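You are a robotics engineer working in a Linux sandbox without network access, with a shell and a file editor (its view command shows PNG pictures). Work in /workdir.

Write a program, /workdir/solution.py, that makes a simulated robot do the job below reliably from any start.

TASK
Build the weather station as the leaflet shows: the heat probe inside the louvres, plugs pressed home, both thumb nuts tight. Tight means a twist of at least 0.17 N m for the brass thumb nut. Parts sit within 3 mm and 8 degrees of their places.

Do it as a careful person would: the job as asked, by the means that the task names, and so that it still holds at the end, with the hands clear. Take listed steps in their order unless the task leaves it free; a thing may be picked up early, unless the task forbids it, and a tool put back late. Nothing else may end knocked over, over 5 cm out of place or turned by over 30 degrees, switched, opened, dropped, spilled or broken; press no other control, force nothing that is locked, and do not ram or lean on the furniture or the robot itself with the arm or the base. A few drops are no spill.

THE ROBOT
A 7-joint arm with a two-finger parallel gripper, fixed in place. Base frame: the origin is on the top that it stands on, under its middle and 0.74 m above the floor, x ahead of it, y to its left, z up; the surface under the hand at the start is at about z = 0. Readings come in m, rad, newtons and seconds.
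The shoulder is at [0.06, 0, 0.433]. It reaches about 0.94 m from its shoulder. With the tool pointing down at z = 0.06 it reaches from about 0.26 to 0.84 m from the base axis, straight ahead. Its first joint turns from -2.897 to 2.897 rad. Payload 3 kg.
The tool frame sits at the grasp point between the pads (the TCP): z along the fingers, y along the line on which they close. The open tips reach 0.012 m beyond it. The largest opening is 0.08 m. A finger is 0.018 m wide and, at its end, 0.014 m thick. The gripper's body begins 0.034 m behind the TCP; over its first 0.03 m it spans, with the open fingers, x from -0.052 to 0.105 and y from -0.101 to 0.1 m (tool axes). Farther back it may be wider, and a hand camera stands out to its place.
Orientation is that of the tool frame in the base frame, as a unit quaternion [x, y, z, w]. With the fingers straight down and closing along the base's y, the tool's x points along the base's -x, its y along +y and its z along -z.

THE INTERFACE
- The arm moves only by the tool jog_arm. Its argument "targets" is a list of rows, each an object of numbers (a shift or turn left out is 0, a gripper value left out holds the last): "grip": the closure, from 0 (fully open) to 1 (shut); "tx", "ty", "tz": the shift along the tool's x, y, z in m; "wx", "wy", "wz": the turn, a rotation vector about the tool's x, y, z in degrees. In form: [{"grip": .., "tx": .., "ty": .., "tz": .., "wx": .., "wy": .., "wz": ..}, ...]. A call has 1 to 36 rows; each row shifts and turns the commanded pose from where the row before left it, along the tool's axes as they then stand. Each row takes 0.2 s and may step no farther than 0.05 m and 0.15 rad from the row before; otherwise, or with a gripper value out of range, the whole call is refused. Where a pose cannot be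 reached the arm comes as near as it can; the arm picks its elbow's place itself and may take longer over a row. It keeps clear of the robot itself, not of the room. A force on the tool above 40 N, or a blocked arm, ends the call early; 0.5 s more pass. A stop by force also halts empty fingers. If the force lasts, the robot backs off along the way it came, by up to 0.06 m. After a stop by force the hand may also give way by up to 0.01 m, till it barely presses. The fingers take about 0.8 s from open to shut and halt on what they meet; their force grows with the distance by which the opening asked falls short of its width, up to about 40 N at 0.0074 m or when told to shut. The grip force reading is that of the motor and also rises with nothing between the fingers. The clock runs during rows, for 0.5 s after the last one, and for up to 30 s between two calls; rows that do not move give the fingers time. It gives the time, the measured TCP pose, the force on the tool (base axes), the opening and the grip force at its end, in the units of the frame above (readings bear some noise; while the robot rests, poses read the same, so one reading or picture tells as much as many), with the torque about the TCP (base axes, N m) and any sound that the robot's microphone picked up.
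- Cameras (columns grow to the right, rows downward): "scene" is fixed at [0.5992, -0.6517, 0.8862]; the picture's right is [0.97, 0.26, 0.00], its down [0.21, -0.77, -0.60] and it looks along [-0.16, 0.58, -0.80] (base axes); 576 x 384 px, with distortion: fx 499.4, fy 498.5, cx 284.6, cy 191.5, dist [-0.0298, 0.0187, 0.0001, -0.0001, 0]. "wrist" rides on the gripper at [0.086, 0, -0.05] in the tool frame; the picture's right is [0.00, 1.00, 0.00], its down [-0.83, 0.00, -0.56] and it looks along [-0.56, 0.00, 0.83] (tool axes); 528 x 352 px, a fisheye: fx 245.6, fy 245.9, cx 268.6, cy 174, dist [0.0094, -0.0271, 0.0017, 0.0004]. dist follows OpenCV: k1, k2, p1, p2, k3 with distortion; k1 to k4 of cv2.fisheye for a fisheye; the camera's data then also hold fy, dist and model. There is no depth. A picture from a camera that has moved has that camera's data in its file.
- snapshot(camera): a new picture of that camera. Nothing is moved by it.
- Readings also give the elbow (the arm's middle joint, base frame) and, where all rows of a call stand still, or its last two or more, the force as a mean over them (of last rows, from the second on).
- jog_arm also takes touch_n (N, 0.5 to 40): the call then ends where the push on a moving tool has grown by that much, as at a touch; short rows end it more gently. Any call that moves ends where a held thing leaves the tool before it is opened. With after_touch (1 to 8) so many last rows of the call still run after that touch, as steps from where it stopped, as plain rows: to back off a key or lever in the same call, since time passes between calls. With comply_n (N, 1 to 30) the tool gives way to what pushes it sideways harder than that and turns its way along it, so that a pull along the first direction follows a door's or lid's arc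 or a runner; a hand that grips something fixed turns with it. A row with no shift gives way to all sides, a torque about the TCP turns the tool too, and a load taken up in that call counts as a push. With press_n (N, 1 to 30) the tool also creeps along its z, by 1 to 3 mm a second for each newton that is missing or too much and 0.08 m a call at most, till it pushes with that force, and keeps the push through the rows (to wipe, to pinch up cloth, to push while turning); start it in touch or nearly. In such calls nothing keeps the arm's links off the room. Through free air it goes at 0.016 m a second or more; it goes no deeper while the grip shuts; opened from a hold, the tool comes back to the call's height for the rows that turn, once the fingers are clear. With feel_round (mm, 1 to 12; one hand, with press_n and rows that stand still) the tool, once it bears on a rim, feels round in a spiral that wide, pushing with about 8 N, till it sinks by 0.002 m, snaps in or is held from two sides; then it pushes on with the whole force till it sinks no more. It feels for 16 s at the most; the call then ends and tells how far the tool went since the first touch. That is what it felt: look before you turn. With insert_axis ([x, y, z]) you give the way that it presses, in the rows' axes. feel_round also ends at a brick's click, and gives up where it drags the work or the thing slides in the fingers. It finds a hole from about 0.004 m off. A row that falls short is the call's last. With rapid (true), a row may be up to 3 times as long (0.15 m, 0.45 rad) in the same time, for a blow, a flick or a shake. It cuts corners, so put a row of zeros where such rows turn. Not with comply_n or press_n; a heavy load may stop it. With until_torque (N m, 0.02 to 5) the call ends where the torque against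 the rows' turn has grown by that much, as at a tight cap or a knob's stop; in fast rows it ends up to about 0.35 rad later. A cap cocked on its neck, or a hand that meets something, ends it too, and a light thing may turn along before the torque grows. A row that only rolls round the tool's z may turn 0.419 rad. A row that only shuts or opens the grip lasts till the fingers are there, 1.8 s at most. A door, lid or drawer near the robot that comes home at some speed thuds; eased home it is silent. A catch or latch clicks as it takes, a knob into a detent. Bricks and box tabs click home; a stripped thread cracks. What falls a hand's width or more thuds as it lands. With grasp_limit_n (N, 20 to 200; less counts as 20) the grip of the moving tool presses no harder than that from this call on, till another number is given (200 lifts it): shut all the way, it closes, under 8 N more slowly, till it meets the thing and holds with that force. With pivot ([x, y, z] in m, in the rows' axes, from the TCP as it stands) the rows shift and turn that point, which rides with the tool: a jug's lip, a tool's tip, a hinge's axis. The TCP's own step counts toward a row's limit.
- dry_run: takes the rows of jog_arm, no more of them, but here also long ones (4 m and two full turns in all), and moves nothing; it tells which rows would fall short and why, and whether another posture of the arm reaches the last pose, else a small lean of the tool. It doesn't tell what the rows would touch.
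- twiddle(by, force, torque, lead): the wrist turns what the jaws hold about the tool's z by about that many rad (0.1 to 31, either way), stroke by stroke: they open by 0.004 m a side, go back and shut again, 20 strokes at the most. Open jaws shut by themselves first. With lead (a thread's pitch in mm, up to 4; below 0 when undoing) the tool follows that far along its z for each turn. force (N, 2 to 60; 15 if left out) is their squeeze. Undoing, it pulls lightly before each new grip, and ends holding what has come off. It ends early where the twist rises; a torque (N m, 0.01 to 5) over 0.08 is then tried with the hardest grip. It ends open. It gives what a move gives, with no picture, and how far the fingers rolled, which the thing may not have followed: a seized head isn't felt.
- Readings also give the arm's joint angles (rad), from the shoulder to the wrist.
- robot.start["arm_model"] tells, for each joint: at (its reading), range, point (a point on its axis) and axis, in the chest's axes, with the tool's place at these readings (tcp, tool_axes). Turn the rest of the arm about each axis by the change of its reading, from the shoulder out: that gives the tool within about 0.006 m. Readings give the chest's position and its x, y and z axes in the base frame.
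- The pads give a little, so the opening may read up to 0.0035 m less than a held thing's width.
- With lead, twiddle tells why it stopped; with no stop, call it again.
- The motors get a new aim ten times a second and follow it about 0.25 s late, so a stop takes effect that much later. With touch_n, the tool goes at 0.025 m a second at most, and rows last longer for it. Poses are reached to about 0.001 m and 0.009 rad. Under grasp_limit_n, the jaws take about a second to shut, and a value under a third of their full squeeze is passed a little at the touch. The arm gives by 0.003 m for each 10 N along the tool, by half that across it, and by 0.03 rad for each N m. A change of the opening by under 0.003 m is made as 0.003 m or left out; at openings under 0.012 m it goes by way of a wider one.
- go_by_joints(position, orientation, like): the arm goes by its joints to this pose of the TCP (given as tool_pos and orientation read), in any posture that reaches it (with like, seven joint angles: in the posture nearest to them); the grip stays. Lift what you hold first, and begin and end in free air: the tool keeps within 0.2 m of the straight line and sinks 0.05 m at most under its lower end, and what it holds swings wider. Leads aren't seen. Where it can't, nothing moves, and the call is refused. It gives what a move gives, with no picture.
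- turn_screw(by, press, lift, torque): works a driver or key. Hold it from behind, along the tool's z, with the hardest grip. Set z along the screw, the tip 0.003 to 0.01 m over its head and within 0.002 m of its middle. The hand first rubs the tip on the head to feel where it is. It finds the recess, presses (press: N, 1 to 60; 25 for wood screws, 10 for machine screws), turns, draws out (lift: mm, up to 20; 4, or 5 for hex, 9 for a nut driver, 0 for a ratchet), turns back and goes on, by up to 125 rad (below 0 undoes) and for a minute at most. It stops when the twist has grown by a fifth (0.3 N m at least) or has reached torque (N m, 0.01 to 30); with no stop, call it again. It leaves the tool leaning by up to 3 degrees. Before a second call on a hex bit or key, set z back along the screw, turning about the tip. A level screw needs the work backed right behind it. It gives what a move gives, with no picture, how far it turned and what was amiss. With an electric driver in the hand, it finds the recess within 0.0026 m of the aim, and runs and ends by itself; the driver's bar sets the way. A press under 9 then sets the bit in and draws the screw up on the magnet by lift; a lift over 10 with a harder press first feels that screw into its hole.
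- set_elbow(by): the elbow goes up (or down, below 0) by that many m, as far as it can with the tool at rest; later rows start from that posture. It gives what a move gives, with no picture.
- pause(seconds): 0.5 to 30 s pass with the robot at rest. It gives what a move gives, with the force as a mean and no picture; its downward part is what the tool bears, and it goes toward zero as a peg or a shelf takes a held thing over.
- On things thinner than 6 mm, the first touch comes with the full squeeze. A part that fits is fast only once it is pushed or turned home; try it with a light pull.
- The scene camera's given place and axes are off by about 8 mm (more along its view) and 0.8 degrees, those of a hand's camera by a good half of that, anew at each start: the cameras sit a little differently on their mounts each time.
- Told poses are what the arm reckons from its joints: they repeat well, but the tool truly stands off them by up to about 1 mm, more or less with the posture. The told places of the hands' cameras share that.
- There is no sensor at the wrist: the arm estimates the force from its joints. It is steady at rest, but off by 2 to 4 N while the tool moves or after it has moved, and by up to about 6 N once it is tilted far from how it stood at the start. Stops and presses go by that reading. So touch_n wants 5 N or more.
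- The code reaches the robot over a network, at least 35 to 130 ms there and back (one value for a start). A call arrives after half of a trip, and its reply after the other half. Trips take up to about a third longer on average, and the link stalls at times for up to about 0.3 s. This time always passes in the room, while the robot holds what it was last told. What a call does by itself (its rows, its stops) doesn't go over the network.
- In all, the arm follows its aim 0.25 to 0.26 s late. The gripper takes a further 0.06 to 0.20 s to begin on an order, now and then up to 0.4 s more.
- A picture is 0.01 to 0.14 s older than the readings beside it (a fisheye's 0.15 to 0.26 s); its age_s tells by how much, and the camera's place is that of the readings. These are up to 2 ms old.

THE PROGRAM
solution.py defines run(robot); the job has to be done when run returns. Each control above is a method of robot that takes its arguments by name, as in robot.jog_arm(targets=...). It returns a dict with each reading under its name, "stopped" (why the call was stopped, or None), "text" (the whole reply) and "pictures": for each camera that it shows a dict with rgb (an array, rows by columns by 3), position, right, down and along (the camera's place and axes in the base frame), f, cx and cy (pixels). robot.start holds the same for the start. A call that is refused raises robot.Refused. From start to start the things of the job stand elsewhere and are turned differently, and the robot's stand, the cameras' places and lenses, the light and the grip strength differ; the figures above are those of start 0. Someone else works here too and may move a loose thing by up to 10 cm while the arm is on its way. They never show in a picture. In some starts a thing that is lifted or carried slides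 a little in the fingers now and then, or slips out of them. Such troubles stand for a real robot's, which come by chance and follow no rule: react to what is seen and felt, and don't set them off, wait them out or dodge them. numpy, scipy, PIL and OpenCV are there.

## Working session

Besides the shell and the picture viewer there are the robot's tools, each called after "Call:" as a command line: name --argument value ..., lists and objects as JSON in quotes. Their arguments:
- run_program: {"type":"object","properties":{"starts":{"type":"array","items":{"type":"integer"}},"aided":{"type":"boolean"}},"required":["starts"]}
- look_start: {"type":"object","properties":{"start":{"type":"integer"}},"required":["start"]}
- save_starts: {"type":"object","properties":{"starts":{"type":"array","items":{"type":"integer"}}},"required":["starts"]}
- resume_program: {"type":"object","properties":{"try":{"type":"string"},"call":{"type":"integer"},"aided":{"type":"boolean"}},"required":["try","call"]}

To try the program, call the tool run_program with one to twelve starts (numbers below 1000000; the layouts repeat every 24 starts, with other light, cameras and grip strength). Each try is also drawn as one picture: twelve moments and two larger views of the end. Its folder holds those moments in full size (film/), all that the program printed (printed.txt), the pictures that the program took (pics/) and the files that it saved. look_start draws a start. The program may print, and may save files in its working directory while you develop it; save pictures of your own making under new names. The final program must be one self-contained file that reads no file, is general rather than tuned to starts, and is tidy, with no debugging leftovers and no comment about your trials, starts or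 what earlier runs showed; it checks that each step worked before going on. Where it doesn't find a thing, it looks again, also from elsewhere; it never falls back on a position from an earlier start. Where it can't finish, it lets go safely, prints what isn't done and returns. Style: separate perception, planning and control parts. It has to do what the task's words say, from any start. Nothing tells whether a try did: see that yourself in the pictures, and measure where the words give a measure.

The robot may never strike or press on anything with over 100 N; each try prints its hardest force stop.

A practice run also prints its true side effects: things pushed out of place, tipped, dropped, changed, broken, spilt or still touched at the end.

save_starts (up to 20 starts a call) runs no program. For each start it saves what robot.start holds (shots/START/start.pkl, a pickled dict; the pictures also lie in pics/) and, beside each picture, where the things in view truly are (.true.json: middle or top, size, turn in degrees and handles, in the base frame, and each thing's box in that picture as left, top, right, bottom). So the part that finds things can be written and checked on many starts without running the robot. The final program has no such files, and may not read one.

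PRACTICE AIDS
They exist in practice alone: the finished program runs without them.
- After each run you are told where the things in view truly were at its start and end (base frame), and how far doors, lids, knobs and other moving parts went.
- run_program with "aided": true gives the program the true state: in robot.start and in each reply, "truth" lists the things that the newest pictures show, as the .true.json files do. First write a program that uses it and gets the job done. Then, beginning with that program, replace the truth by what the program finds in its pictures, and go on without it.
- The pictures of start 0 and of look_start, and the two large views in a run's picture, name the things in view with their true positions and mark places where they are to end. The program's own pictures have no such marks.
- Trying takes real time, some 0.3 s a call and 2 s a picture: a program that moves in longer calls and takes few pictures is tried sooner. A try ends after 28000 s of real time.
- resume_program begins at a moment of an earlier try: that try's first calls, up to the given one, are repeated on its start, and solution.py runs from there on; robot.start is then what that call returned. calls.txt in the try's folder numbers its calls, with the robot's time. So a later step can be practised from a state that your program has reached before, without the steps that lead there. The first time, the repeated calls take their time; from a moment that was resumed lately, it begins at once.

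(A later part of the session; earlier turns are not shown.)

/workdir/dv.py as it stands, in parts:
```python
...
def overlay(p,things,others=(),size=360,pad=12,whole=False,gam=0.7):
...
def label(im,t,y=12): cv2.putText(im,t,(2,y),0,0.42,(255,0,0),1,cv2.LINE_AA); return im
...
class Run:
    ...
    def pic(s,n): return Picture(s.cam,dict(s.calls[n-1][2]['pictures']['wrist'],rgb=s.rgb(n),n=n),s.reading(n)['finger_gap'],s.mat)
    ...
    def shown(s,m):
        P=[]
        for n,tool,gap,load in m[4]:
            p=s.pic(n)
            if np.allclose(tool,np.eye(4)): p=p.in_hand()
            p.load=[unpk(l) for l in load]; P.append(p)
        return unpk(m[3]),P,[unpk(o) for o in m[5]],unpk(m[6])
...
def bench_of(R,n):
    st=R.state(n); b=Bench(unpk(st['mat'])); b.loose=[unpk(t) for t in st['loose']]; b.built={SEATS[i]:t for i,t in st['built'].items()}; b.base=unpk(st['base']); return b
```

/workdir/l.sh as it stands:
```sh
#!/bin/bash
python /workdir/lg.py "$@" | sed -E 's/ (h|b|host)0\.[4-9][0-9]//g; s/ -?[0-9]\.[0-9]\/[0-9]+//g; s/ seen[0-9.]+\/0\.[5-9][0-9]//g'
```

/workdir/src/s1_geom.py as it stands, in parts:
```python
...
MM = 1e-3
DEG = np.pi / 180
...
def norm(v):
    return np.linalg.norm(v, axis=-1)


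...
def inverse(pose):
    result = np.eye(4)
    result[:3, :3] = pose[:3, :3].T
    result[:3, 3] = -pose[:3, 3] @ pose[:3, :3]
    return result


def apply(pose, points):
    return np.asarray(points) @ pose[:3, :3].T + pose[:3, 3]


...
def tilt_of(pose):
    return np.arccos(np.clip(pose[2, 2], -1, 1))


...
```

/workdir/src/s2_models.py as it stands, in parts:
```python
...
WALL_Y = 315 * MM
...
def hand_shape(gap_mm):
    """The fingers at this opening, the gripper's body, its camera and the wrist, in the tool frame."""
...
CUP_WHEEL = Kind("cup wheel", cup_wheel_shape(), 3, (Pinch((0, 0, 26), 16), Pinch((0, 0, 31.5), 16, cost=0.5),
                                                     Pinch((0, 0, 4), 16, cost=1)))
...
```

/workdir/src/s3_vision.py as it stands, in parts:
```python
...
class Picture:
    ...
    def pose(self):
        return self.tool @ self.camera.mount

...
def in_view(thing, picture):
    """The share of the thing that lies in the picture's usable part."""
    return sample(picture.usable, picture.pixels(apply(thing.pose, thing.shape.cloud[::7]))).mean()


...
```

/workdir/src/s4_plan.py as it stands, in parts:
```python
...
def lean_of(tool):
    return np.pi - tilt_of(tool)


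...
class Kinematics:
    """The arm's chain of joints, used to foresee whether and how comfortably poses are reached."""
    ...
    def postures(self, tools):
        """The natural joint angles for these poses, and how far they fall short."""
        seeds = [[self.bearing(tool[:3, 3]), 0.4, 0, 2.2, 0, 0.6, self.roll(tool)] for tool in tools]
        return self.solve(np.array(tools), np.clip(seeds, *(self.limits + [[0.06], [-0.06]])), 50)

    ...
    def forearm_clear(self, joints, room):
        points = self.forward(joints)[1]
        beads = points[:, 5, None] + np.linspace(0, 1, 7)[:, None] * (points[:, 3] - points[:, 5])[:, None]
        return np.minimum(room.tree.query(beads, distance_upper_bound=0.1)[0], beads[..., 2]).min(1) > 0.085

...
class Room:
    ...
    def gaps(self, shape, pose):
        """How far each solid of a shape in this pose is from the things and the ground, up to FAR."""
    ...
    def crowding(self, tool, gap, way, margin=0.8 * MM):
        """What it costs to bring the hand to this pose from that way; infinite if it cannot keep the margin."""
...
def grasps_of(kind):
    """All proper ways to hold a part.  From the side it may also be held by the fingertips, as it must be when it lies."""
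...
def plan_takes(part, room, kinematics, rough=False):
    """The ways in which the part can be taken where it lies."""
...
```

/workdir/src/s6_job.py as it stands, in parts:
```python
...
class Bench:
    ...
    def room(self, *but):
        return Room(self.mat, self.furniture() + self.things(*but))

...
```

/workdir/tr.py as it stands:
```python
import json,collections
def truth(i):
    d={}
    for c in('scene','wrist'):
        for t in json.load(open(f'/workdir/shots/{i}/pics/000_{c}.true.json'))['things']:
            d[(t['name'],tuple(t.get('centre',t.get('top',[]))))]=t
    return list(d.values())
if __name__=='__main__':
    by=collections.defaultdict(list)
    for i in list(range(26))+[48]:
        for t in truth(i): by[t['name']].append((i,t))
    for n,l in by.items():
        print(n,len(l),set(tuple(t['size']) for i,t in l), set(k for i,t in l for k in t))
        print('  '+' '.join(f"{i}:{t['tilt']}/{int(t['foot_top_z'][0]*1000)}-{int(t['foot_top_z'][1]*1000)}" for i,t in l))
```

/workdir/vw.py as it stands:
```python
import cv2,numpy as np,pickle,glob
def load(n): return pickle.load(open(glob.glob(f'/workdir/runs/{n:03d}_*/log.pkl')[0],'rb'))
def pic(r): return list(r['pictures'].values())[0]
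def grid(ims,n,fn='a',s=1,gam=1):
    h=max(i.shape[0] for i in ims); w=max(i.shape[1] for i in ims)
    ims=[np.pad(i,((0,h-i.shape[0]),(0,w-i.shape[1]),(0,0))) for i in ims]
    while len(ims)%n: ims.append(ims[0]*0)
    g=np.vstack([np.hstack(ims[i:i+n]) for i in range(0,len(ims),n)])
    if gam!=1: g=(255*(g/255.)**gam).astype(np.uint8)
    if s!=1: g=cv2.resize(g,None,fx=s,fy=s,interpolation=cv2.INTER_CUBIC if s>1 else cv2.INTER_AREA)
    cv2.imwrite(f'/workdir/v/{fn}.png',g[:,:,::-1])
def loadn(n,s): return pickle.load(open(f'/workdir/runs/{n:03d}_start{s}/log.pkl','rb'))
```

```bash
cd /workdir && awk '/== 10/{f=1} f' runs/020_start125/log.txt | head -8 | cut -c1-200; python - <<'E'
from dv import *
R=Run(20,125); ims=[]
for m in R.shows:
    if 579<=m[1]<=583:
        t,P,O,H=R.shown(m); print(t.centre, tilt_of(t.pose)/DEG, t.pose[:3,2])
        for p,e in zip(P,m[4]):
            ims.append(label(overlay(p,[t],O,450,pad=35),f'{m[1]} {m[2]} p{e[0]}'))
b=bench_of(R,579); c=[t for t in b.loose if t.kind is CUP_WHEEL][0]; print(c.centre,tilt_of(c.pose)/DEG,c.pose[:3,2], apply(inverse(b.mat.pose),c.centre))
P=sorted([(R.pic(n),n) for n in R.shots if n<109],key=lambda e:norm(e[0].pose[:3,3]-c.centre))
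for p,n in [e for e in P if in_view(c,e[0])][:4]: ims.append(label(overlay(p,[c],[],450,pad=35),f'survey {n}'))
grid(ims,3,s=1,gam=1)
E
sed -n '/^CUP_WHEEL/,/^[A-Z_]* = /p' src/s2_models.py; sed -n '/^class Pinch/,/^class Seat/p' src/s2_models.py; grep -n "^PARKINGS" -A6 src/s2_models.py
```

```text
579 1357s ===== 10 screen roof real 2800 cpu 482
583 1394s take cost 6.15 w 16 open 28 lean -35 pitch -50 at [-5. 0. 36.]
583 1394s seen 1.05 0.72 [0. 1.2 -0.7 2.9 -13.8 -5.6] 
583 1394s SETBACK it lay otherwise than it had seemed
583 1394s SETBACK there is no way to it
589 1413s base 8 0.60 [0.2 -0.5 0. -0.1 0.1 -0.2]
589 1413s SETBACK there is no way to it
589 1413s plan 40
[0.43 0.28 0.09] 0.3457210760799318 [-0. -0.  1.]
[0.76 0.49 0.02] 2.8672062191996157 [-0.04  0.03  1.  ]
[0.76 0.49 0.02] 15.96357069846067 [0.   0.28 0.96] [0.28 0.18 0.02]
CUP_WHEEL = Kind("cup wheel", cup_wheel_shape(), 3, (Pinch((0, 0, 26), 16), Pinch((0, 0, 31.5), 16, cost=0.5),
                                                     Pinch((0, 0, 4), 16, cost=1)))

# The mat, and in its frame the base and the holders that are fixed to it and the room that is kept free around it.
BASE_ON_MAT = shift(-42 * MM, -25 * MM, 7.5 * MM)
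class Pinch:
    """A way to hold a part: the pads' middle, the width, the closing line's headings and slope, and turns about it."""
    point: tuple
    width: float
    headings: tuple = tuple(range(0, 180, 15))
    cost: float = 0.0
    slope: float = 0.0
    pitches: tuple = tuple(range(-180, 180, 10))


@dataclass(eq=False)
class Kind:
    """A sort of thing.  It looks the same after a turn by 1 / symmetry about its upright axis."""
    name: str
    shape: Shape
    symmetry: int = 1
    pinches: tuple = ()

    @property
    def is_round(self):
        return self.symmetry >= 12

    @cached_property
    def twins(self):
        return [turn(Z * 2 * np.pi * k / self.symmetry) for k in range(self.symmetry)]

    @cached_property
    def middle(self):
        hulls = [ConvexHull(solid.corners) for solid in self.shape.solids]
        return np.average([hull.points.mean(0) for hull in hulls], 0, [hull.volume for hull in hulls])

    @cached_property
    def topples(self):
        """Directions all round in the thing's frame, and what points up in the end if it is let go with each of them up."""
        ups = unit(np.random.default_rng(0).normal(size=(4000, 3)))
        heights = -((self.shape.corners - self.middle) @ ups.T).min(0)
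        near = cKDTree(ups).query(ups, 16)[1]
        lower = near[np.arange(len(ups)), heights[near].argmin(1)]
        for _ in range(6):
            lower = lower[lower]
        return ups, ups[lower]

    @cached_property
    def rests(self):
        """Ways to lie, as turns from upright: stable ones on level ground, leaning ones and all the others."""
        planes = ConvexHull(self.shape.corners).equations
        heights = -(planes[:, :3] @ self.middle + planes[:, 3])
        feet = self.middle + heights[:, None] * planes[:, :3]
        stable = np.flatnonzero((feet @ planes[:, :3].T + planes[:, 3]).max(1) < 0.02 * MM)
        slanted = [apply(turn(Z * heading * DEG) @ turn(Y * tilt * DEG), -Z)
                   for tilt in range(27, 180, 27) for heading in range(0, 360, 30)]
        groups = {"upright": [-Z], "stable": planes[stable[np.argsort(heights[stable])], :3],
                  "leaning": slanted[:12], "propped": slanted[12:]}
        downs, rests = [0 * Z], {group: [] for group in groups}
        for group, candidates in groups.items():
            for down in candidates:
                if max((apply(twin, downs) @ down).max() for twin in self.twins) < np.cos(22 * DEG):
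                    downs.append(down)
                    rests[group].append(turn_onto(down, -Z))
        return rests

    @cached_property
    def ups(self):
        """The directions in the thing's frame that may point up when it lies on level ground."""
        return np.array([(rest @ twin)[2, :3] for rest in self.rests["upright"] + self.rests["stable"] for twin in self.twins])


@dataclass(eq=False)
class Thing:
    kind: Kind
    pose: np.ndarray

    @property
    def shape(self):
        return self.kind.shape

    @property
    def centre(self):
        return apply(self.pose, self.shape.centre)

    def at(self, pose):
        return Thing(self.kind, pose)

    def twin_near(self, pose):
        """Of the poses in which the thing looks as it does, the one turned most like this one."""
        if self.kind.is_round:
            return placed(turn_onto(pose[:3, 2], self.pose[:3, 2]) @ pose, self.pose[:3, 3])
        return min((self.pose @ twin for twin in self.kind.twins), key=lambda twin: angle_between(twin, pose))

    def levelled(self):
        """The thing, spun so that its y axis is level if it is round and does not stand upright."""
        if not self.kind.is_round or np.sin(tilt_of(self.pose)) < 0.2:
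            return self
        return self.at(self.twin_near(turn(Z * np.arctan2(self.pose[1, 2], self.pose[0, 2])) @ turn(Y * tilt_of(self.pose))))

    def at_rest(self):
        """The thing turned about its middle into the nearest way to lie on level ground."""
        up = max(self.kind.ups @ self.pose[:3, :3].T, key=lambda up: up[2])
        return self.at(shift(self.centre) @ turn_onto(up, Z) @ shift(-self.centre) @ self.pose)

    def off(self, pose):
        """The farthest that a point of the thing lies from where it would be in this pose."""
        return norm(apply(self.twin_near(pose), self.shape.corners) - apply(pose, self.shape.corners)).max()


def joined(things):
    """One rigid shape that is made of these things."""
    return Shape([Solid(solid.paint, apply(thing.pose, solid.rings) / MM) for thing in things for solid in thing.shape.solids],
                 [apply(thing.pose, rim) / MM for thing in things for rim in thing.shape.rims], 2.5 * MM)


def plug_pin(paint, diameter, length):
    return turned(paint, (0, diameter - 2.4), (3.8, diameter), (length, diameter), corners=12)


def square_peg():
    return tapered("black", (0, 5.8, 5.8), (2.1, 8, 8), (13, 8, 8))


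def base_shape():
    solids = [box("slate", 209.7, 109.6, 0, 8, (42, 0), 8), box("black", 15.7, 15.7, 8, 18.7),
              box("white", 14.4, 14.4, 8, 18, (0, -43)), box("white", 14.4, 36.4, 8, 18, (80, -20)),
              box("brass", 14, 14, 8, 20, (76, 40)), box("black", 17.6, 17.6, 8, 21.9, (122, 36))]
    for side in (-1, 1):
        solids += [box("black", 2.5, 51, 8, 14.7, (122 + side * 16.2, -24)),
                   box("black", 35, 2.5, 8, 14.7, (122, -24 + side * 24.2)),
                   box("slate", 15.7, 27.7, 8, 19.6, (side * ROD_X, 0)),
                   turned("steel", (19.6, 5.6), (ROD_TIP - 3.3, 5.6), (ROD_TIP, 2.8), at=(side * ROD_X, 0), corners=12)]
    rims = [circle(3.4, 18.7, corners=12), circle(3.4, 18, (0, -43), 12), circle(4.2, 20, (76, 40), 12),
            oblong(7.7, 7.7, 21.9, (122, 36)), oblong(3.6, 23.7, 18, (80, -20))]
    return Shape(solids, rims, 2.5 * MM)


def screen_shape(solids, rims):
    """A louvre plate with its feet and rod holes, and with these further solids and rims."""
    plate = [box("white", 100, 56, 4, 12, radius=6), box("white", 90, 46, 12, 15, radius=5)]
    feet = [box("white", 14, 28, 0, 4, (x, 0)) for x in (-ROD_X, ROD_X)]
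    holes = [circle(6.2, z, (x, 0), 12)[::way] for x in (-ROD_X, ROD_X) for z, way in ((15, 1), (0, -1))]
    return Shape(plate + feet + solids, holes + rims, 2 * MM)


def cell_shape():
    levels = [(2.8 * (1 - np.cos(angle)), 2.8 * (1 - np.sin(angle))) for angle in np.linspace(0.15, np.pi / 2, 4)]
    levels += [(22 - z, inset) for z, inset in levels[::-1]]
    return Shape([Solid("purple", [oblong(28 - 2 * inset, 44 - 2 * inset, z, radius=2.8 - inset)
                                   for z, inset in levels])])


def logger_shape():
    chips = [box("black", 11.8, 9.4, 16.6, 18, (0, y)) for y in (-17.4, 17.4)]
    return Shape([tapered("brass", (0, 1.7, 21.7), (1.8, 4, 24), (8, 4, 24)), box("black", 26, 50, 8, 15),
                  box("green", 28, 52, 15, 16.6, radius=2), box("black", 8.8, 21.7, 16.6, 23.3)] + chips,
                 [oblong(2.9, 16, 23.3)])


def vane_shape():
    shaft = shift(0, 0, 12.5) @ ALONG_X
    return Shape([turned("yellow", (0, 16), (29.4, 16), (32, 12)),
                  turned("yellow", (-18, 3.1), (16, 3.1), corners=8, pose=shaft),
                  turned("steel", (16, 9.2), (23, 9.2), (31.6, 0.5), corners=12, pose=shaft),
                  Solid("yellow", [oblong(23, 1.5, -40), oblong(5, 1.5, -18)], shaft)],
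                 [circle(4.6, 0, corners=12)[::-1]])


def cup_wheel_shape():
    solids = [turned("black", (0, 16), (29.4, 16), (32, 12))]
    dome = [(9 * np.sin(angle), 18 * np.cos(angle)) for angle in np.arange(0, 90, 20) * DEG]
    for heading in (0, 120, 240):
        arm = turn(Z * heading * DEG) @ shift(0, 0, 12)
        solids += [turned("black", (7, 3.1), (21, 3.1), corners=8, pose=arm @ ALONG_X),
                   turned("black", *dome, corners=16, pose=arm @ shift(29, -2.9, 0) @ turn(-X * np.pi / 2))]
    return Shape(solids, [circle(4.6, 0, corners=12)[::-1]])


@lru_cache(maxsize=None)
def hand_shape(gap_mm):
    """The fingers at this opening, the gripper's body, its camera and the wrist, in the tool frame."""
    def section(side, z, width, inner, outer):
        return oblong(width, outer - inner, z, (0, side * (gap_mm + inner + outer) / 2))

    pieces = ([(-7, 18, 0, 15.3), (9, 17.6, 0, 14.3), (12, 11.5, 0, 14)],
              [(-31, 23, 14, 26.5), (-7, 18, 7.5, 15.3)],
              [(-36, 23, 7, 26.5), (-24, 21, 7, 22)])
    fingers = [Solid("hand", [section(side, *level) for level in piece]) for piece in pieces for side in (-1, 1)]
    return Shape(fingers + [
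        tapered("hand", (-105, 62, 202), (-75, 59, 204), (-42, 45, 202), (-34.5, 38, 192), radius=12),
        box("hand", 26, 36, -76, -39, (-39, 0)),
        box("hand", 26, 26, -28, 0, pose=shift(86, 0, -50) @ turn(-Y * 34 * DEG)),
        box("hand", 64, 10, -5, 5, pose=shift(58, 0, -79) @ turn(-Y * 22 * DEG)),
        turned("hand", (-290, 100), (-100, 100), corners=12),
        box("hand", 70, 196, -148, -104, radius=25)], spacing=3 * MM)


@lru_cache(maxsize=None)
def fingers_at(gap_mm):
    return Kind("fingers", Shape(hand_shape(gap_mm).solids[:6]))


OPEN_PADS = Kind("pads", Shape([box(paint, 17.5, outer - inner, -5, 11.1, (0, side * (80 + inner + outer) / 2))
                                for side in (-1, 1) for paint, inner, outer in (("black", 0, 8.9), ("white", 8.9, 14.1))]))
BASE = Kind("base", base_shape())
SNIFFER = Kind("smoke sniffer", Shape([plug_pin("steel", 4, 10), turned("orange", (10, 19), (19, 19)),
                                       turned("steel", (19, 17), (23, 17), (26.3, 14))]),
               24, (Pinch((0, 0, 17), 19), Pinch((0, 0, 21.5), 19, cost=0.4)))
PROBE = Kind("heat probe", Shape([plug_pin("steel", 4, 10), turned("red", (10, 14), (43.5, 14), (45.5, 12.6)),
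                                  turned("beige", (45.5, 10.6), (60.7, 10), (62.7, 7.6))]),
             24, (Pinch((0, 0, 35), 14), Pinch((0, 0, 44), 14, cost=0.4)))
LOGGER = Kind("logger board", logger_shape(), 2,
              (Pinch((0, 0, 15), 28, (0,)), Pinch((0, 0, 19.5), 28, (0,), 0.3), Pinch((0, 0, 15), 52, (90,)),
               Pinch((0, 0, 19.5), 52, (90,), 0.3)))
CELL = Kind("cell pack", cell_shape(), 2,
            (Pinch((0, 0, 20), 28, (0,)), Pinch((0, 0, 11), 28, (0,), 1), Pinch((0, 0, 11), 44, (90,), 1))
            + tuple(Pinch((x, 0, 20.5), 44, (90,), abs(x) / 20) for x in (0, -7, 7)))
# The strokes of the print on the cell pack's top, as (x, y).
CELL_PRINT = ([(-2.2, -14), (-3.4, -11.5), (-2, -9), (0.3, -11.5), (2.6, -8.7), (4.5, -11.5), (3, -14.3)],
              [(4, -6.2), (4.6, -6.2)], [(-3.8, 7.5), (0.5, 9.1), (4.8, 10.7), (0.5, 12.2), (-3.8, 13.8)],
              [(-2.5, 1.5), (-3.4, -0.7), (-1.5, -3.3), (2, -3.6), (4.5, -0.8), (2.2, 1.8), (-0.3, -0.8), (1, -3.4)])
RADIO = Kind("radio module", Shape([tapered("brass", (0, 1.3, 14.3), (1.5, 3, 16), (6.5, 3, 16)),
                                    box("blue", 18, 26, 6.5, 8.2, radius=1.5), box("steel", 17.2, 18, 8.2, 15.6)]),
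             2, (Pinch((0, 0, 13), 18, (0,), 0.5), Pinch((0, 0, 15.5), 18, (0,), 0.7), Pinch((0, 0, 10), 18, (0,), 1),
                 Pinch((0, 0, 20.5), 18, (90,), 0.5, pitches=(0,)), Pinch((0, 0, 8), 26, (90,), 1))
             + tuple(Pinch((x, 0, 13.3), 26, (90,), abs(x) / 10) for x in (0, -5, 5)))
LOUVRE = Kind("screen louvre", screen_shape([], [oblong(42, 22, 15), oblong(42, 22, 4)[::-1]]), 2,
              tuple(Pinch((x, 0, 14), 56, (90,), abs(x) / 50) for x in (0, -18, 18, -34, 34))
              + tuple(Pinch((x, 0, 8), 56, (90,), 1.5) for x in (0, -34, 34))
              + tuple(Pinch((x, 0, z), 29, (0,), 2.5) for x in (-35.5, 35.5) for z in (10, 13)))
ROOF = Kind("screen roof", screen_shape([box("black", 19.6, 19.6, 15, 28.6)], [oblong(7.7, 7.7, 28.6)]), 2,
            (Pinch((0, 0, 27), 20, (0, 90), 0.2),) + LOUVRE.pinches)
LOOKALIKES = {LOUVRE: ROOF, ROOF: LOUVRE}
NUT = Kind("thumb nut", Shape([turned("brass", (0, 14), (4, 14)), turned("brass", (4, 24.7), (13.6, 24.7))],
                              [circle(5.4, 13.6, corners=12), circle(5.4, 0, corners=12)[::-1]]),
           24, (Pinch((0, 0, 13), 25), Pinch((0, 0, 16), 25, cost=0.3), Pinch((0, 0, 9), 25, cost=0.6)))
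PANEL = shift(0, -1.7, 39.9) @ turn(X * 25.2 * DEG)
SOLAR_POST = Kind("solar post", Shape([square_peg(), box("black", 14, 14, 13, 39.9)]))
SOLAR_FACE = Kind("solar face", Shape([box("navy", 52, 40, -4, 4, pose=PANEL)]))
SOLAR = Kind("solar panel", Shape([*SOLAR_POST.shape.solids, *SOLAR_FACE.shape.solids]),
             1, (Pinch((0, 0, 41), 52, (0,)), Pinch((0, 0, 17), 14, (0, 90), 1))
             + tuple(Pinch((x, -1.7, 39.9), 40, (90,), 1, 25.2) for x in (-16, 0, 16)))
AERIAL = Kind("stub aerial", Shape([plug_pin("brass", 5, 11), turned("black", (11, 12.6), (32, 12.6), (37.4, 8)),
                                    turned("black", (37.4, 7.6), (80.2, 5.5), (83, 2.5))]),
              24, (Pinch((0, 0, 27), 13), Pinch((0, 0, 52), 7.7, cost=0.3)))
CROSS_ARM = Kind("cross arm", Shape([square_peg(), box("black", 14, 14, 13, 37.5), box("grey", 107.6, 14, 37.5, 46.5)] + [
    turned("steel", (46.5, 3.6), (56.4, 3.6), (58.7, 2), at=(x, 0), corners=12) for x in (-46, 46)]),
    2, (Pinch((0, 0, 39), 14, (90,)), Pinch((0, 0, 22), 14, (0,), 1)))
VANE = Kind("wind vane", vane_shape(), 1, (Pinch((0, 0, 22), 16), Pinch((0, 0, 27), 16, cost=0.2),
                                           Pinch((0, 0, 5), 16, cost=1)))
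CUP_WHEEL = Kind("cup wheel", cup_wheel_shape(), 3, (Pinch((0, 0, 26), 16), Pinch((0, 0, 31.5), 16, cost=0.5),
                                                     Pinch((0, 0, 4), 16, cost=1)))

# The mat, and in its frame the base and the holders that are fixed to it and the room that is kept free around it.
BASE_ON_MAT = shift(-42 * MM, -25 * MM, 7.5 * MM)
MAT = Kind("mat", Shape([box("mat", *MAT_SIZE / MM, 0, MAT_TOP / MM, radius=10)], spacing=6 * MM))
ROUND_HOLDERS, SQUARE_HOLDERS = ((90, -122), (150, -115), (205, -115)), ((280, -5), (85, 100))
HOLDERS = Kind("holders", Shape(
    [box("black", 17.7, 17.7, 6, 16, at) for at in ROUND_HOLDERS]
    + [box("black", 21.6, 21.6, 6, 18.6, at) for at in SQUARE_HOLDERS]
    + [box("black", 5.5, 44, 6, 14, (155 + side * 6.5, -35)) for side in (-1, 1)]
    + [box("black", 6, 24, 6, 12, (215 + side * 4.5, -35)) for side in (-1, 1)]))
HOLDERS_FOR = {kind: [shift(x * MM, y * MM, 7 * MM) for x, y in places] for kind, places
               in ((PROBE, ROUND_HOLDERS), (AERIAL, ROUND_HOLDERS), (SOLAR, SQUARE_HOLDERS), (CROSS_ARM, SQUARE_HOLDERS))}
LEAFLET = Kind("leaflet", Shape([Solid("white", [oblong(424, 140, 0, (0, 243)), oblong(424, 8, 272, (0, 309))])],
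                                spacing=5 * MM))
BIN = Kind("bin", Shape([box("slate", 232, 300, 0, 68, (483, -20))], spacing=4 * MM))
SHIRT = Kind("shirt", Shape([box("orange", 200, 250, 0, 25, (-466, -42))], spacing=5 * MM))
STAND = Kind("stand", Shape([box("black", 360, 382, 66, 103, (-30, 50)), turned("white", (0, 170), (380, 150), at=(40, 0))],
                            spacing=5 * MM))


@dataclass(frozen=True, eq=False)
class Seat:
304:PARKINGS = [Seat(kind, HOLDERS, tuple(holder[:3, 3] / MM), 9 if kind.is_round else 11.6, False, heading)
305-            for kind, holders in HOLDERS_FOR.items() for holder in holders for heading in range(0, 360 // kind.symmetry, 90)]
```

View /workdir/v/a.png

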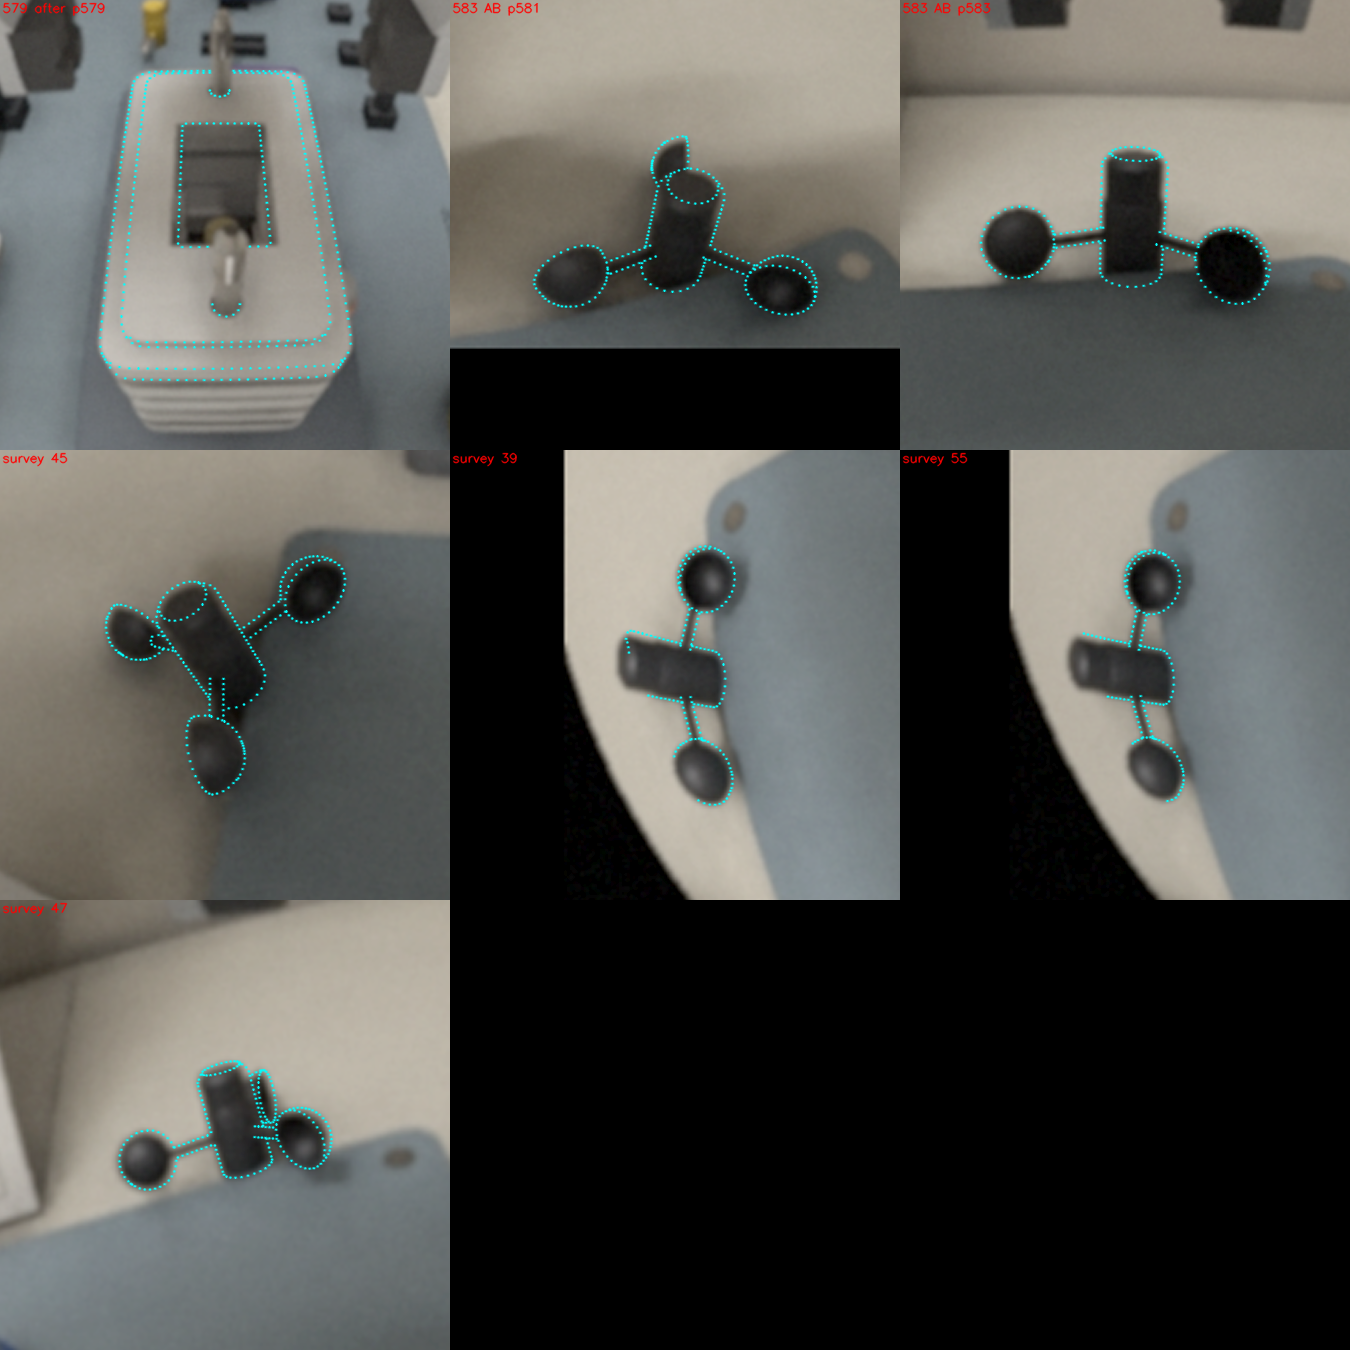

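```bash
cd /workdir && cat > t70.py <<'E'
from dv import *
R=Run(20,125); K=Kinematics(R.start)
b17=bench_of(R,1047); c=[t for t in b17.loose if t.kind is CUP_WHEEL][0]
for n in (109,361,579,1047):
    b=bench_of(R,n); b.loose=[t for t in b.loose if t.kind is not CUP_WHEEL]; room=b.room()
    T=plan_takes(c,room,K); print(n,len(T),sorted(round(t.cost,1) for t in T)[:5], len(plan_takes(c,room,K,True)))
    G=[g for g in grasps_of(CUP_WHEEL) if lean_of(c.pose@g.tool)<92*DEG]; tools=[c.pose@g.tool for g in G]
    J,short=K.postures(tools); fc=K.forearm_clear(J,room); cr=np.array([room.crowding(t,g.width+6*MM,-t[:3,2]) for t,g in zip(tools,G)])
    print(' reach',(short<MM).sum(),'reach&fore',((short<MM)&fc).sum(),'reach&crowd',((short<MM)&(cr<np.inf)).sum(),'crowd',(cr<np.inf).sum())
    if n==1047:
        for k in np.argsort(short+10*(cr==np.inf))[:8]: print('  short',short[k]/MM,'lean',lean_of(tools[k])/DEG,tools[k][:3,2],tools[k][:3,0],J[k],fc[k])
        for k in np.flatnonzero((short<MM))[::3]:
            g=room.gaps(hand_shape(22),tools[k]); print('  ok lean %.0f'%(lean_of(tools[k])/DEG),tools[k][:3,2],tools[k][:3,0],fc[k],g.argmin(),round(g.min()/MM,1),J[k][[3,5]])
print(K.limits, WALL_Y, b.mat.pose[:3,3])
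E
python t70.py 2>&1 | cut -c1-200 | head -70
```

```text
109 0 [] 0
 reach 36 reach&fore 20 reach&crowd 0 crowd 103
361 0 [] 0
 reach 36 reach&fore 20 reach&crowd 0 crowd 103
579 0 [] 0
 reach 36 reach&fore 20 reach&crowd 0 crowd 103
1047 0 [] 0
 reach 36 reach&fore 0 reach&crowd 0 crowd 103
  short 5.897823705358783 lean 29.083012167178424 [ 0.23  0.43 -0.87] [-0.32 -0.81 -0.48] [ 0.51  1.67  0.25  0.47  0.1   0.58 -0.82] False
  short 36.076136636754434 lean 17.858367764348777 [-0.01  0.31 -0.95] [ 0.12 -0.94 -0.31] [ 0.49  1.65  0.26  0.4   0.02  0.93 -1.25] False
  short 36.16301386774998 lean 17.858367764348777 [-0.01  0.31 -0.95] [-0.12  0.94  0.31] [0.49 1.65 0.26 0.4  0.02 0.93 1.89] False
  short 38.93432594023494 lean 12.432488844852655 [ 0.21 -0.06 -0.98] [ 0.97 -0.13  0.21] [ 0.68  1.64 -0.17  0.4  -0.01  0.95 -2.3 ] True
  short 38.97332731442406 lean 12.432488844852628 [ 0.21 -0.06 -0.98] [-0.97  0.13 -0.21] [ 0.68  1.64 -0.17  0.4  -0.01  0.95  0.84] True
  short 39.42837333961564 lean 8.627640310254336 [ 0.06  0.14 -0.99] [-0.13 -0.98 -0.14] [ 0.57  1.63  0.08  0.4   0.01  0.95 -0.87] False
  short 44.089939040731664 lean 12.717498794977534 [ 0.19 -0.1  -0.98] [ 0.9  -0.38  0.22] [ 0.69  1.63 -0.19  0.4  -0.01  0.99 -2.03] True
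  short 44.70893183615751 lean 7.975236720766263 [ 0.01  0.14 -0.99] [ 0.12 -0.98 -0.14] [ 0.56  1.63  0.1   0.4   0.01  0.99 -1.15] True
  ok lean 42 [ 0.67  0.05 -0.74] [-0.74 -0.11 -0.67] False 6 -23.0 [0.71 0.3 ]
  ok lean 51 [ 0.73  0.26 -0.63] [0.57 0.27 0.78] False 6 -26.6 [ 0.88 -0.11]
  ok lean 42 [ 0.67  0.05 -0.74] [-0.74 -0.11 -0.67] False 6 -23.8 [0.76 0.29]
  ok lean 51 [ 0.73  0.26 -0.63] [-0.57 -0.27 -0.78] False 6 -26.7 [ 0.91 -0.12]
  ok lean 31 [ 0.5   0.16 -0.85] [0.79 0.34 0.52] False 6 -26.2 [0.7  0.37]
  ok lean 51 [ 0.73  0.26 -0.63] [0.57 0.27 0.78] False 6 -26.7 [ 0.91 -0.12]
  ok lean 51 [ 0.64  0.44 -0.64] [-0.49 -0.41 -0.77] False 6 -18.0 [ 0.89 -0.2 ]
  ok lean 51 [ 0.64  0.44 -0.64] [0.49 0.41 0.77] False 6 -18.0 [ 0.89 -0.2 ]
  ok lean 50 [ 0.5   0.58 -0.65] [-0.37 -0.53 -0.76] False 8 -14.7 [ 0.92 -0.1 ]
  ok lean 30 [ 0.34  0.36 -0.87] [0.52 0.7  0.49] False 6 -14.2 [0.69 0.38]
  ok lean 49 [ 0.32  0.68 -0.66] [-0.23 -0.62 -0.75] False 8 -18.0 [0.81 0.18]
  ok lean 39 [ 0.28  0.56 -0.78] [-0.28 -0.73 -0.63] False 8 -0.4 [0.74 0.32]
[[-2.86 -1.73 -2.86  0.1  -2.86 -0.58 -3.65]
 [ 2.86  1.73  2.86  3.04  2.86  3.12  2.08]] 0.315 [0.48 0.31 0.  ]
```

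```bash
cd /workdir && for st in 3 10 11 12 13 14 15 16 17; do echo step $st; for d in runs/01[89]_start* runs/020_start*; do r=$(echo $d | sed 's/runs\/0*\([0-9]*\)_start\(.*\)/\1 \2/'); echo -n "$r: "; ./l.sh $r $st $st 900 | tr '\n' ' ' | grep -o "take([^)]*)\|P([^ ]*\|FEEL\|~snap" | head -8 | tr '\n' ' ' | sed 's/take(c[0-9.]* w[0-9]* l[-0-9]* /(/g; s/)(\([^ ]*\))/)/g'; echo; done | grep "P(" | cut -c1-130; done; grep -n "poke" runs/017_start0/log.txt | head -3
```

```text
step 3
18 1: (p-20) (p20) (p20) (p20) P(0.5,0.5,6.8) FEEL P(1.2,2.8,-0.4) P(0.6,2.7,-0.5) 
18 17: (p20) (p50) P(-0.2,0.4,3.4) 
18 19: (p10) (p0) (p40) P(0.0,0.4,1.6) 
18 2: (p40) (p110) (p120) (p-50) (p20) P(0.0,0.1,7.7) FEEL P(1.8,2.3,0.5) 
18 23: (p0) (p40) P(-0.0,0.2,2.0) 
18 4: (p0) (p0) (p40) P(0.3,0.5,2.9) 
19 100: (p20) (p40) P(-0.2,-0.1,2.7) 
19 101: (p20) P(0.6,0.1,5.5) FEEL P(1.6,-1.2,-0.4) 
19 104: (p40) P(-0.3,-0.9,4.9) FEEL P(-0.9,-2.1,-0.1) 
19 105: (p40) P(0.5,-0.1,2.2) 
19 113: (p20) (p50) P(0.3,-0.1,3.4) 
19 115: (p10) (p0) (p40) P(0.0,0.7,1.5) 
19 120: (p40) P(0.6,-0.3,2.5) 
19 121: (p20) (p70) (p40) P(0.3,-0.4,2.0) 
20 124: (p0) (p40) P(0.0,0.6,3.2) 
20 125: (p20) P(-0.9,0.7,5.3) FEEL P(-2.6,1.5,-1.5)t3(-2.7,1.6,-1.5)t3 
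20 127: (p0) (p40) P(0.5,0.6,1.7) 
20 137: (p20) (p40) P(0.5,0.1,2.4) 
20 145: (p40) (p40) (p20) P(0.9,0.0,6.2) FEEL P(-0.2,3.0,0.4) 
step 10
18 1: (p20) P(0.7,-0.3,24.3) P(0.9,1.2,23.3) 
18 19: (p10) P(0.5,-0.1,23.1) 
18 2: (p20) P(0.7,-0.1,24.9) P(0.6,0.7,24.5) P(0.5,0.6,24.9) P(0.7,1.4,23.1) 
18 23: (p20) P(0.6,-0.3,27.9) FEEL P(1.4,0.1,-0.5) P(1.6,-0.1,-0.5) 
19 100: (p20) P(-0.9,-0.1,20.0) 
19 104: (p20) P(-0.0,-0.2,19.4) 
19 105: (p30) (p20) P(0.9,-0.2,20.7) 
19 115: (p40) (p20) P(-0.3,0.2,28.1) FEEL P(1.9,0.6,0.6) 
19 120: (p20) P(0.1,-0.8,20.8) 
20 124: (p20) P(0.3,-0.8,19.5) 
20 125: (p-50) (p20) (p20) P(-0.0,-0.4,22.8) 
20 127: (p20) P(0.6,-0.1,20.6) 
20 137: (p20) P(0.3,-0.5,21.1) 
20 145: (p20) P(0.2,0.9,20.3) 
step 11
18 1: (p0) P(0.3,-0.4,8.6) (p0) 
18 19: (p10) P(0.2,-1.2,7.2) 
18 2: (p10) P(-0.1,0.1,8.0) 
18 23: (p0) P(0.7,-0.1,7.8) 
19 100: (p10) P(-0.3,-0.6,8.7) 
19 104: (p10) P(-0.2,-1.1,9.3) FEEL P(0.8,-1.1,5.1) 
19 105: (p0) P(-0.2,-0.6,6.9) 
19 115: (p0) P(0.4,-0.3,9.6) FEEL P(1.7,0.2,5.6) 
19 120: (p20) P(-0.7,-0.1,7.3) 
20 124: (p10) P(0.4,-0.2,7.5) 
20 125: (p0) P(0.2,0.7,7.7) 
20 127: (p10) P(-0.2,-0.3,8.6) 
20 137: (p40) P(0.4,-0.2,9.3) FEEL P(0.4,0.0,5.8) 
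20 145: (p10) (p10) P(0.4,0.3,8.5) 
step 12
18 19: (p0) P(0.2,-0.4,7.9) 
18 2: (p0) P(-0.3,0.2,7.5) 
18 23: (p0) P(-0.2,-0.1,7.1) 
19 100: (p20) P(0.1,-0.4,7.7) 
19 104: (p10) P(-0.3,-1.4,8.5) 
19 105: (p0) P(0.4,-0.1,7.4) 
19 115: (p0) (p10) P(0.0,-0.4,8.2) 
19 120: (p20) P(-0.5,-0.3,7.3) 
20 124: (p10) P(-0.6,-0.1,8.4) 
20 125: (p10) P(0.1,1.0,9.7) FEEL P(-0.1,1.3,6.0) 
20 127: (p10) P(-1.1,0.6,7.1) 
20 137: (p0) (p20) (p20) P(-0.0,0.4,8.6) 
20 145: (p0) P(-0.2,-0.2,8.4) 
step 13
18 19: (p30) P(0.3,0.5,11.6) FEEL P(0.1,-2.3,0.2) P(-0.1,-2.3,0.2) ~snap 
18 2: (p30) P(0.8,0.3,8.5) ~snap 
18 23: (p40) P(1.4,0.5,11.6) FEEL P(1.9,0.2,1.4) P(1.9,0.1,1.5) ~snap 
19 100: (p30) P(-0.5,-0.1,7.8) (p30) (p40) P(0.2,-0.7,7.8) (p30) (p110) (p-40) 
19 104: (p20) P(-0.2,-0.0,7.7) ~snap 
19 105: (p-20) P(1.2,0.0,7.3) (p20) P(-0.5,0.3,13.3) FEEL P(2.2,1.1,0.8) ~snap 
19 115: (p30) P(-0.2,0.6,12.8) FEEL P(2.1,-0.9,0.5) ~snap 
19 120: (p30) P(-0.3,0.3,9.9) FEEL P(-1.0,-0.8,-0.6) ~snap 
20 124: (p30) P(-0.0,0.9,10.2) FEEL P(-0.2,1.3,1.9) ~snap 
20 125: (p70) (p-30) P(-0.0,0.5,6.6) (p20) P(1.0,-0.7,11.5) FEEL P(0.2,1.5,-0.1) ~snap 
20 127: (p30) P(-0.2,-0.3,7.3) ~snap 
20 137: (p30) P(-0.1,0.7,11.9) FEEL P(-1.0,-2.2,0.5) ~snap 
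20 145: (p20) P(0.3,-0.1,10.3) FEEL P(-0.5,0.1,-0.1)t3(-0.3,0.2,-0.4)t3 ~snap 
step 14
18 19: (p20) P(-0.2,0.1,6.4) ~snap 
18 2: (p20) P(0.3,-0.3,13.5) FEEL ~snap P(2.0,-0.4,2.9) 
18 23: (p20) P(0.5,-0.2,6.3) ~snap 
19 100: (p20) (p120) (p80) P(1.0,-0.4,4.7) (p20) (p-77) 
19 104: (p20) P(0.8,-0.6,5.9) ~snap 
19 105: (p20) P(0.2,-0.2,6.1) ~snap 
19 115: (p20) P(0.1,-0.4,5.8) ~snap 
19 120: (p20) P(0.6,-0.7,5.5) ~snap 
20 124: (p20) P(-0.3,0.4,6.1) ~snap 
20 125: (p20) P(0.4,0.3,6.4) ~snap 
20 127: (p20) P(-0.9,0.0,9.6) FEEL P(-3.3,0.3,0.9) ~snap P(-3.1,0.5,0.4) 
20 137: (p20) P(0.5,-0.5,6.1) ~snap 
20 145: (p20) P(0.1,0.1,7.1) FEEL ~snap P(-0.2,1.2,-0.5) 
step 15
18 19: (p0) P(0.6,0.2,7.8) ~snap 
18 2: (p0) P(0.3,0.1,7.7) ~snap 
18 23: (p0) P(0.3,-0.2,12.5) FEEL P(2.0,0.8,0.8) P(2.2,0.6,0.8) ~snap 
19 104: (p0) P(-0.2,-0.8,8.4) ~snap 
19 105: (p0) P(0.9,0.5,7.9) ~snap 
19 115: (p0) P(0.5,0.5,8.1) ~snap 
19 120: (p10) P(-0.1,-0.1,13.1) FEEL ~snap P(1.6,-1.1,0.1) 
20 124: (p10) P(0.3,-0.3,13.2) FEEL P(0.9,1.7,1.2) ~snap 
20 125: (p0) P(0.3,0.1,7.5) ~snap 
20 127: (p10) P(0.2,0.8,8.7) ~snap 
20 137: (p10) P(0.8,-0.3,8.6) ~snap 
20 145: (p0) P(0.6,0.1,9.4) FEEL P(0.8,-0.1,0.9) ~snap 
step 16
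18 19: (p10) P(-0.1,0.2,7.1) 
18 2: (p10) (p10) P(-0.0,0.4,11.8) FEEL P(-1.3,-2.1,-0.2) P(-1.4,-2.2,-0.2) 
18 23: (p0) P(0.1,0.2,6.7) 
19 104: (p0) P(0.0,-0.3,11.7) FEEL P(-0.6,1.9,0.6) 
19 105: (p0) P(-0.3,-0.2,11.2) FEEL P(-2.2,-0.9,0.4) 
19 115: (p10) P(-0.2,-0.0,6.5) 
19 120: (p0) (p20) P(-0.1,0.2,13.1) FEEL P(-0.6,1.8,0.8) 
20 124: (p10) P(0.2,0.1,12.2) FEEL P(-1.2,-0.3,1.0) 
20 125: (p10) P(-0.3,-0.6,7.2) 
20 127: (p10) P(-0.2,-0.7,7.0) 
20 137: (p10) P(-0.2,-0.8,13.1) FEEL P(-0.6,2.3,-0.7) 
20 145: (p0) P(0.1,0.1,6.6) 
step 17
18 2: (p10) P(-0.3,-0.2,7.1) 
19 104: (p10) P(0.1,0.6,12.7) FEEL P(0.6,2.1,-1.5) 
19 105: (p0) P(0.3,0.8,14.2) FEEL P(5.4,-0.2,1.1) P(0.6,0.7,12.8) FEEL P(5.0,0.1,1.4) P(1.0,0.7,11.8) 
19 115: (p0) P(0.3,-0.3,7.1) 
19 120: (p10) P(0.2,-0.2,7.1) 
20 124: (p10) P(1.0,0.6,7.7) 
20 127: (p30) P(-0.8,0.5,7.1) 
20 137: (p20) P(-0.1,0.0,7.2) 
20 145: (p10) P(0.3,-0.3,12.8) FEEL P(-1.6,0.6,-0.2) 
19:49 111s poke [0.04 -0.71 1.59] ray [0.58 0.51 -0.64]
40:84 177s poke [-0.17 -0.45 0.84] ray [0.17 0.14 -0.98]
82:180 368s poke [0.35 -0.33 6.51] ray [0.38 -0.43 -0.82]
```

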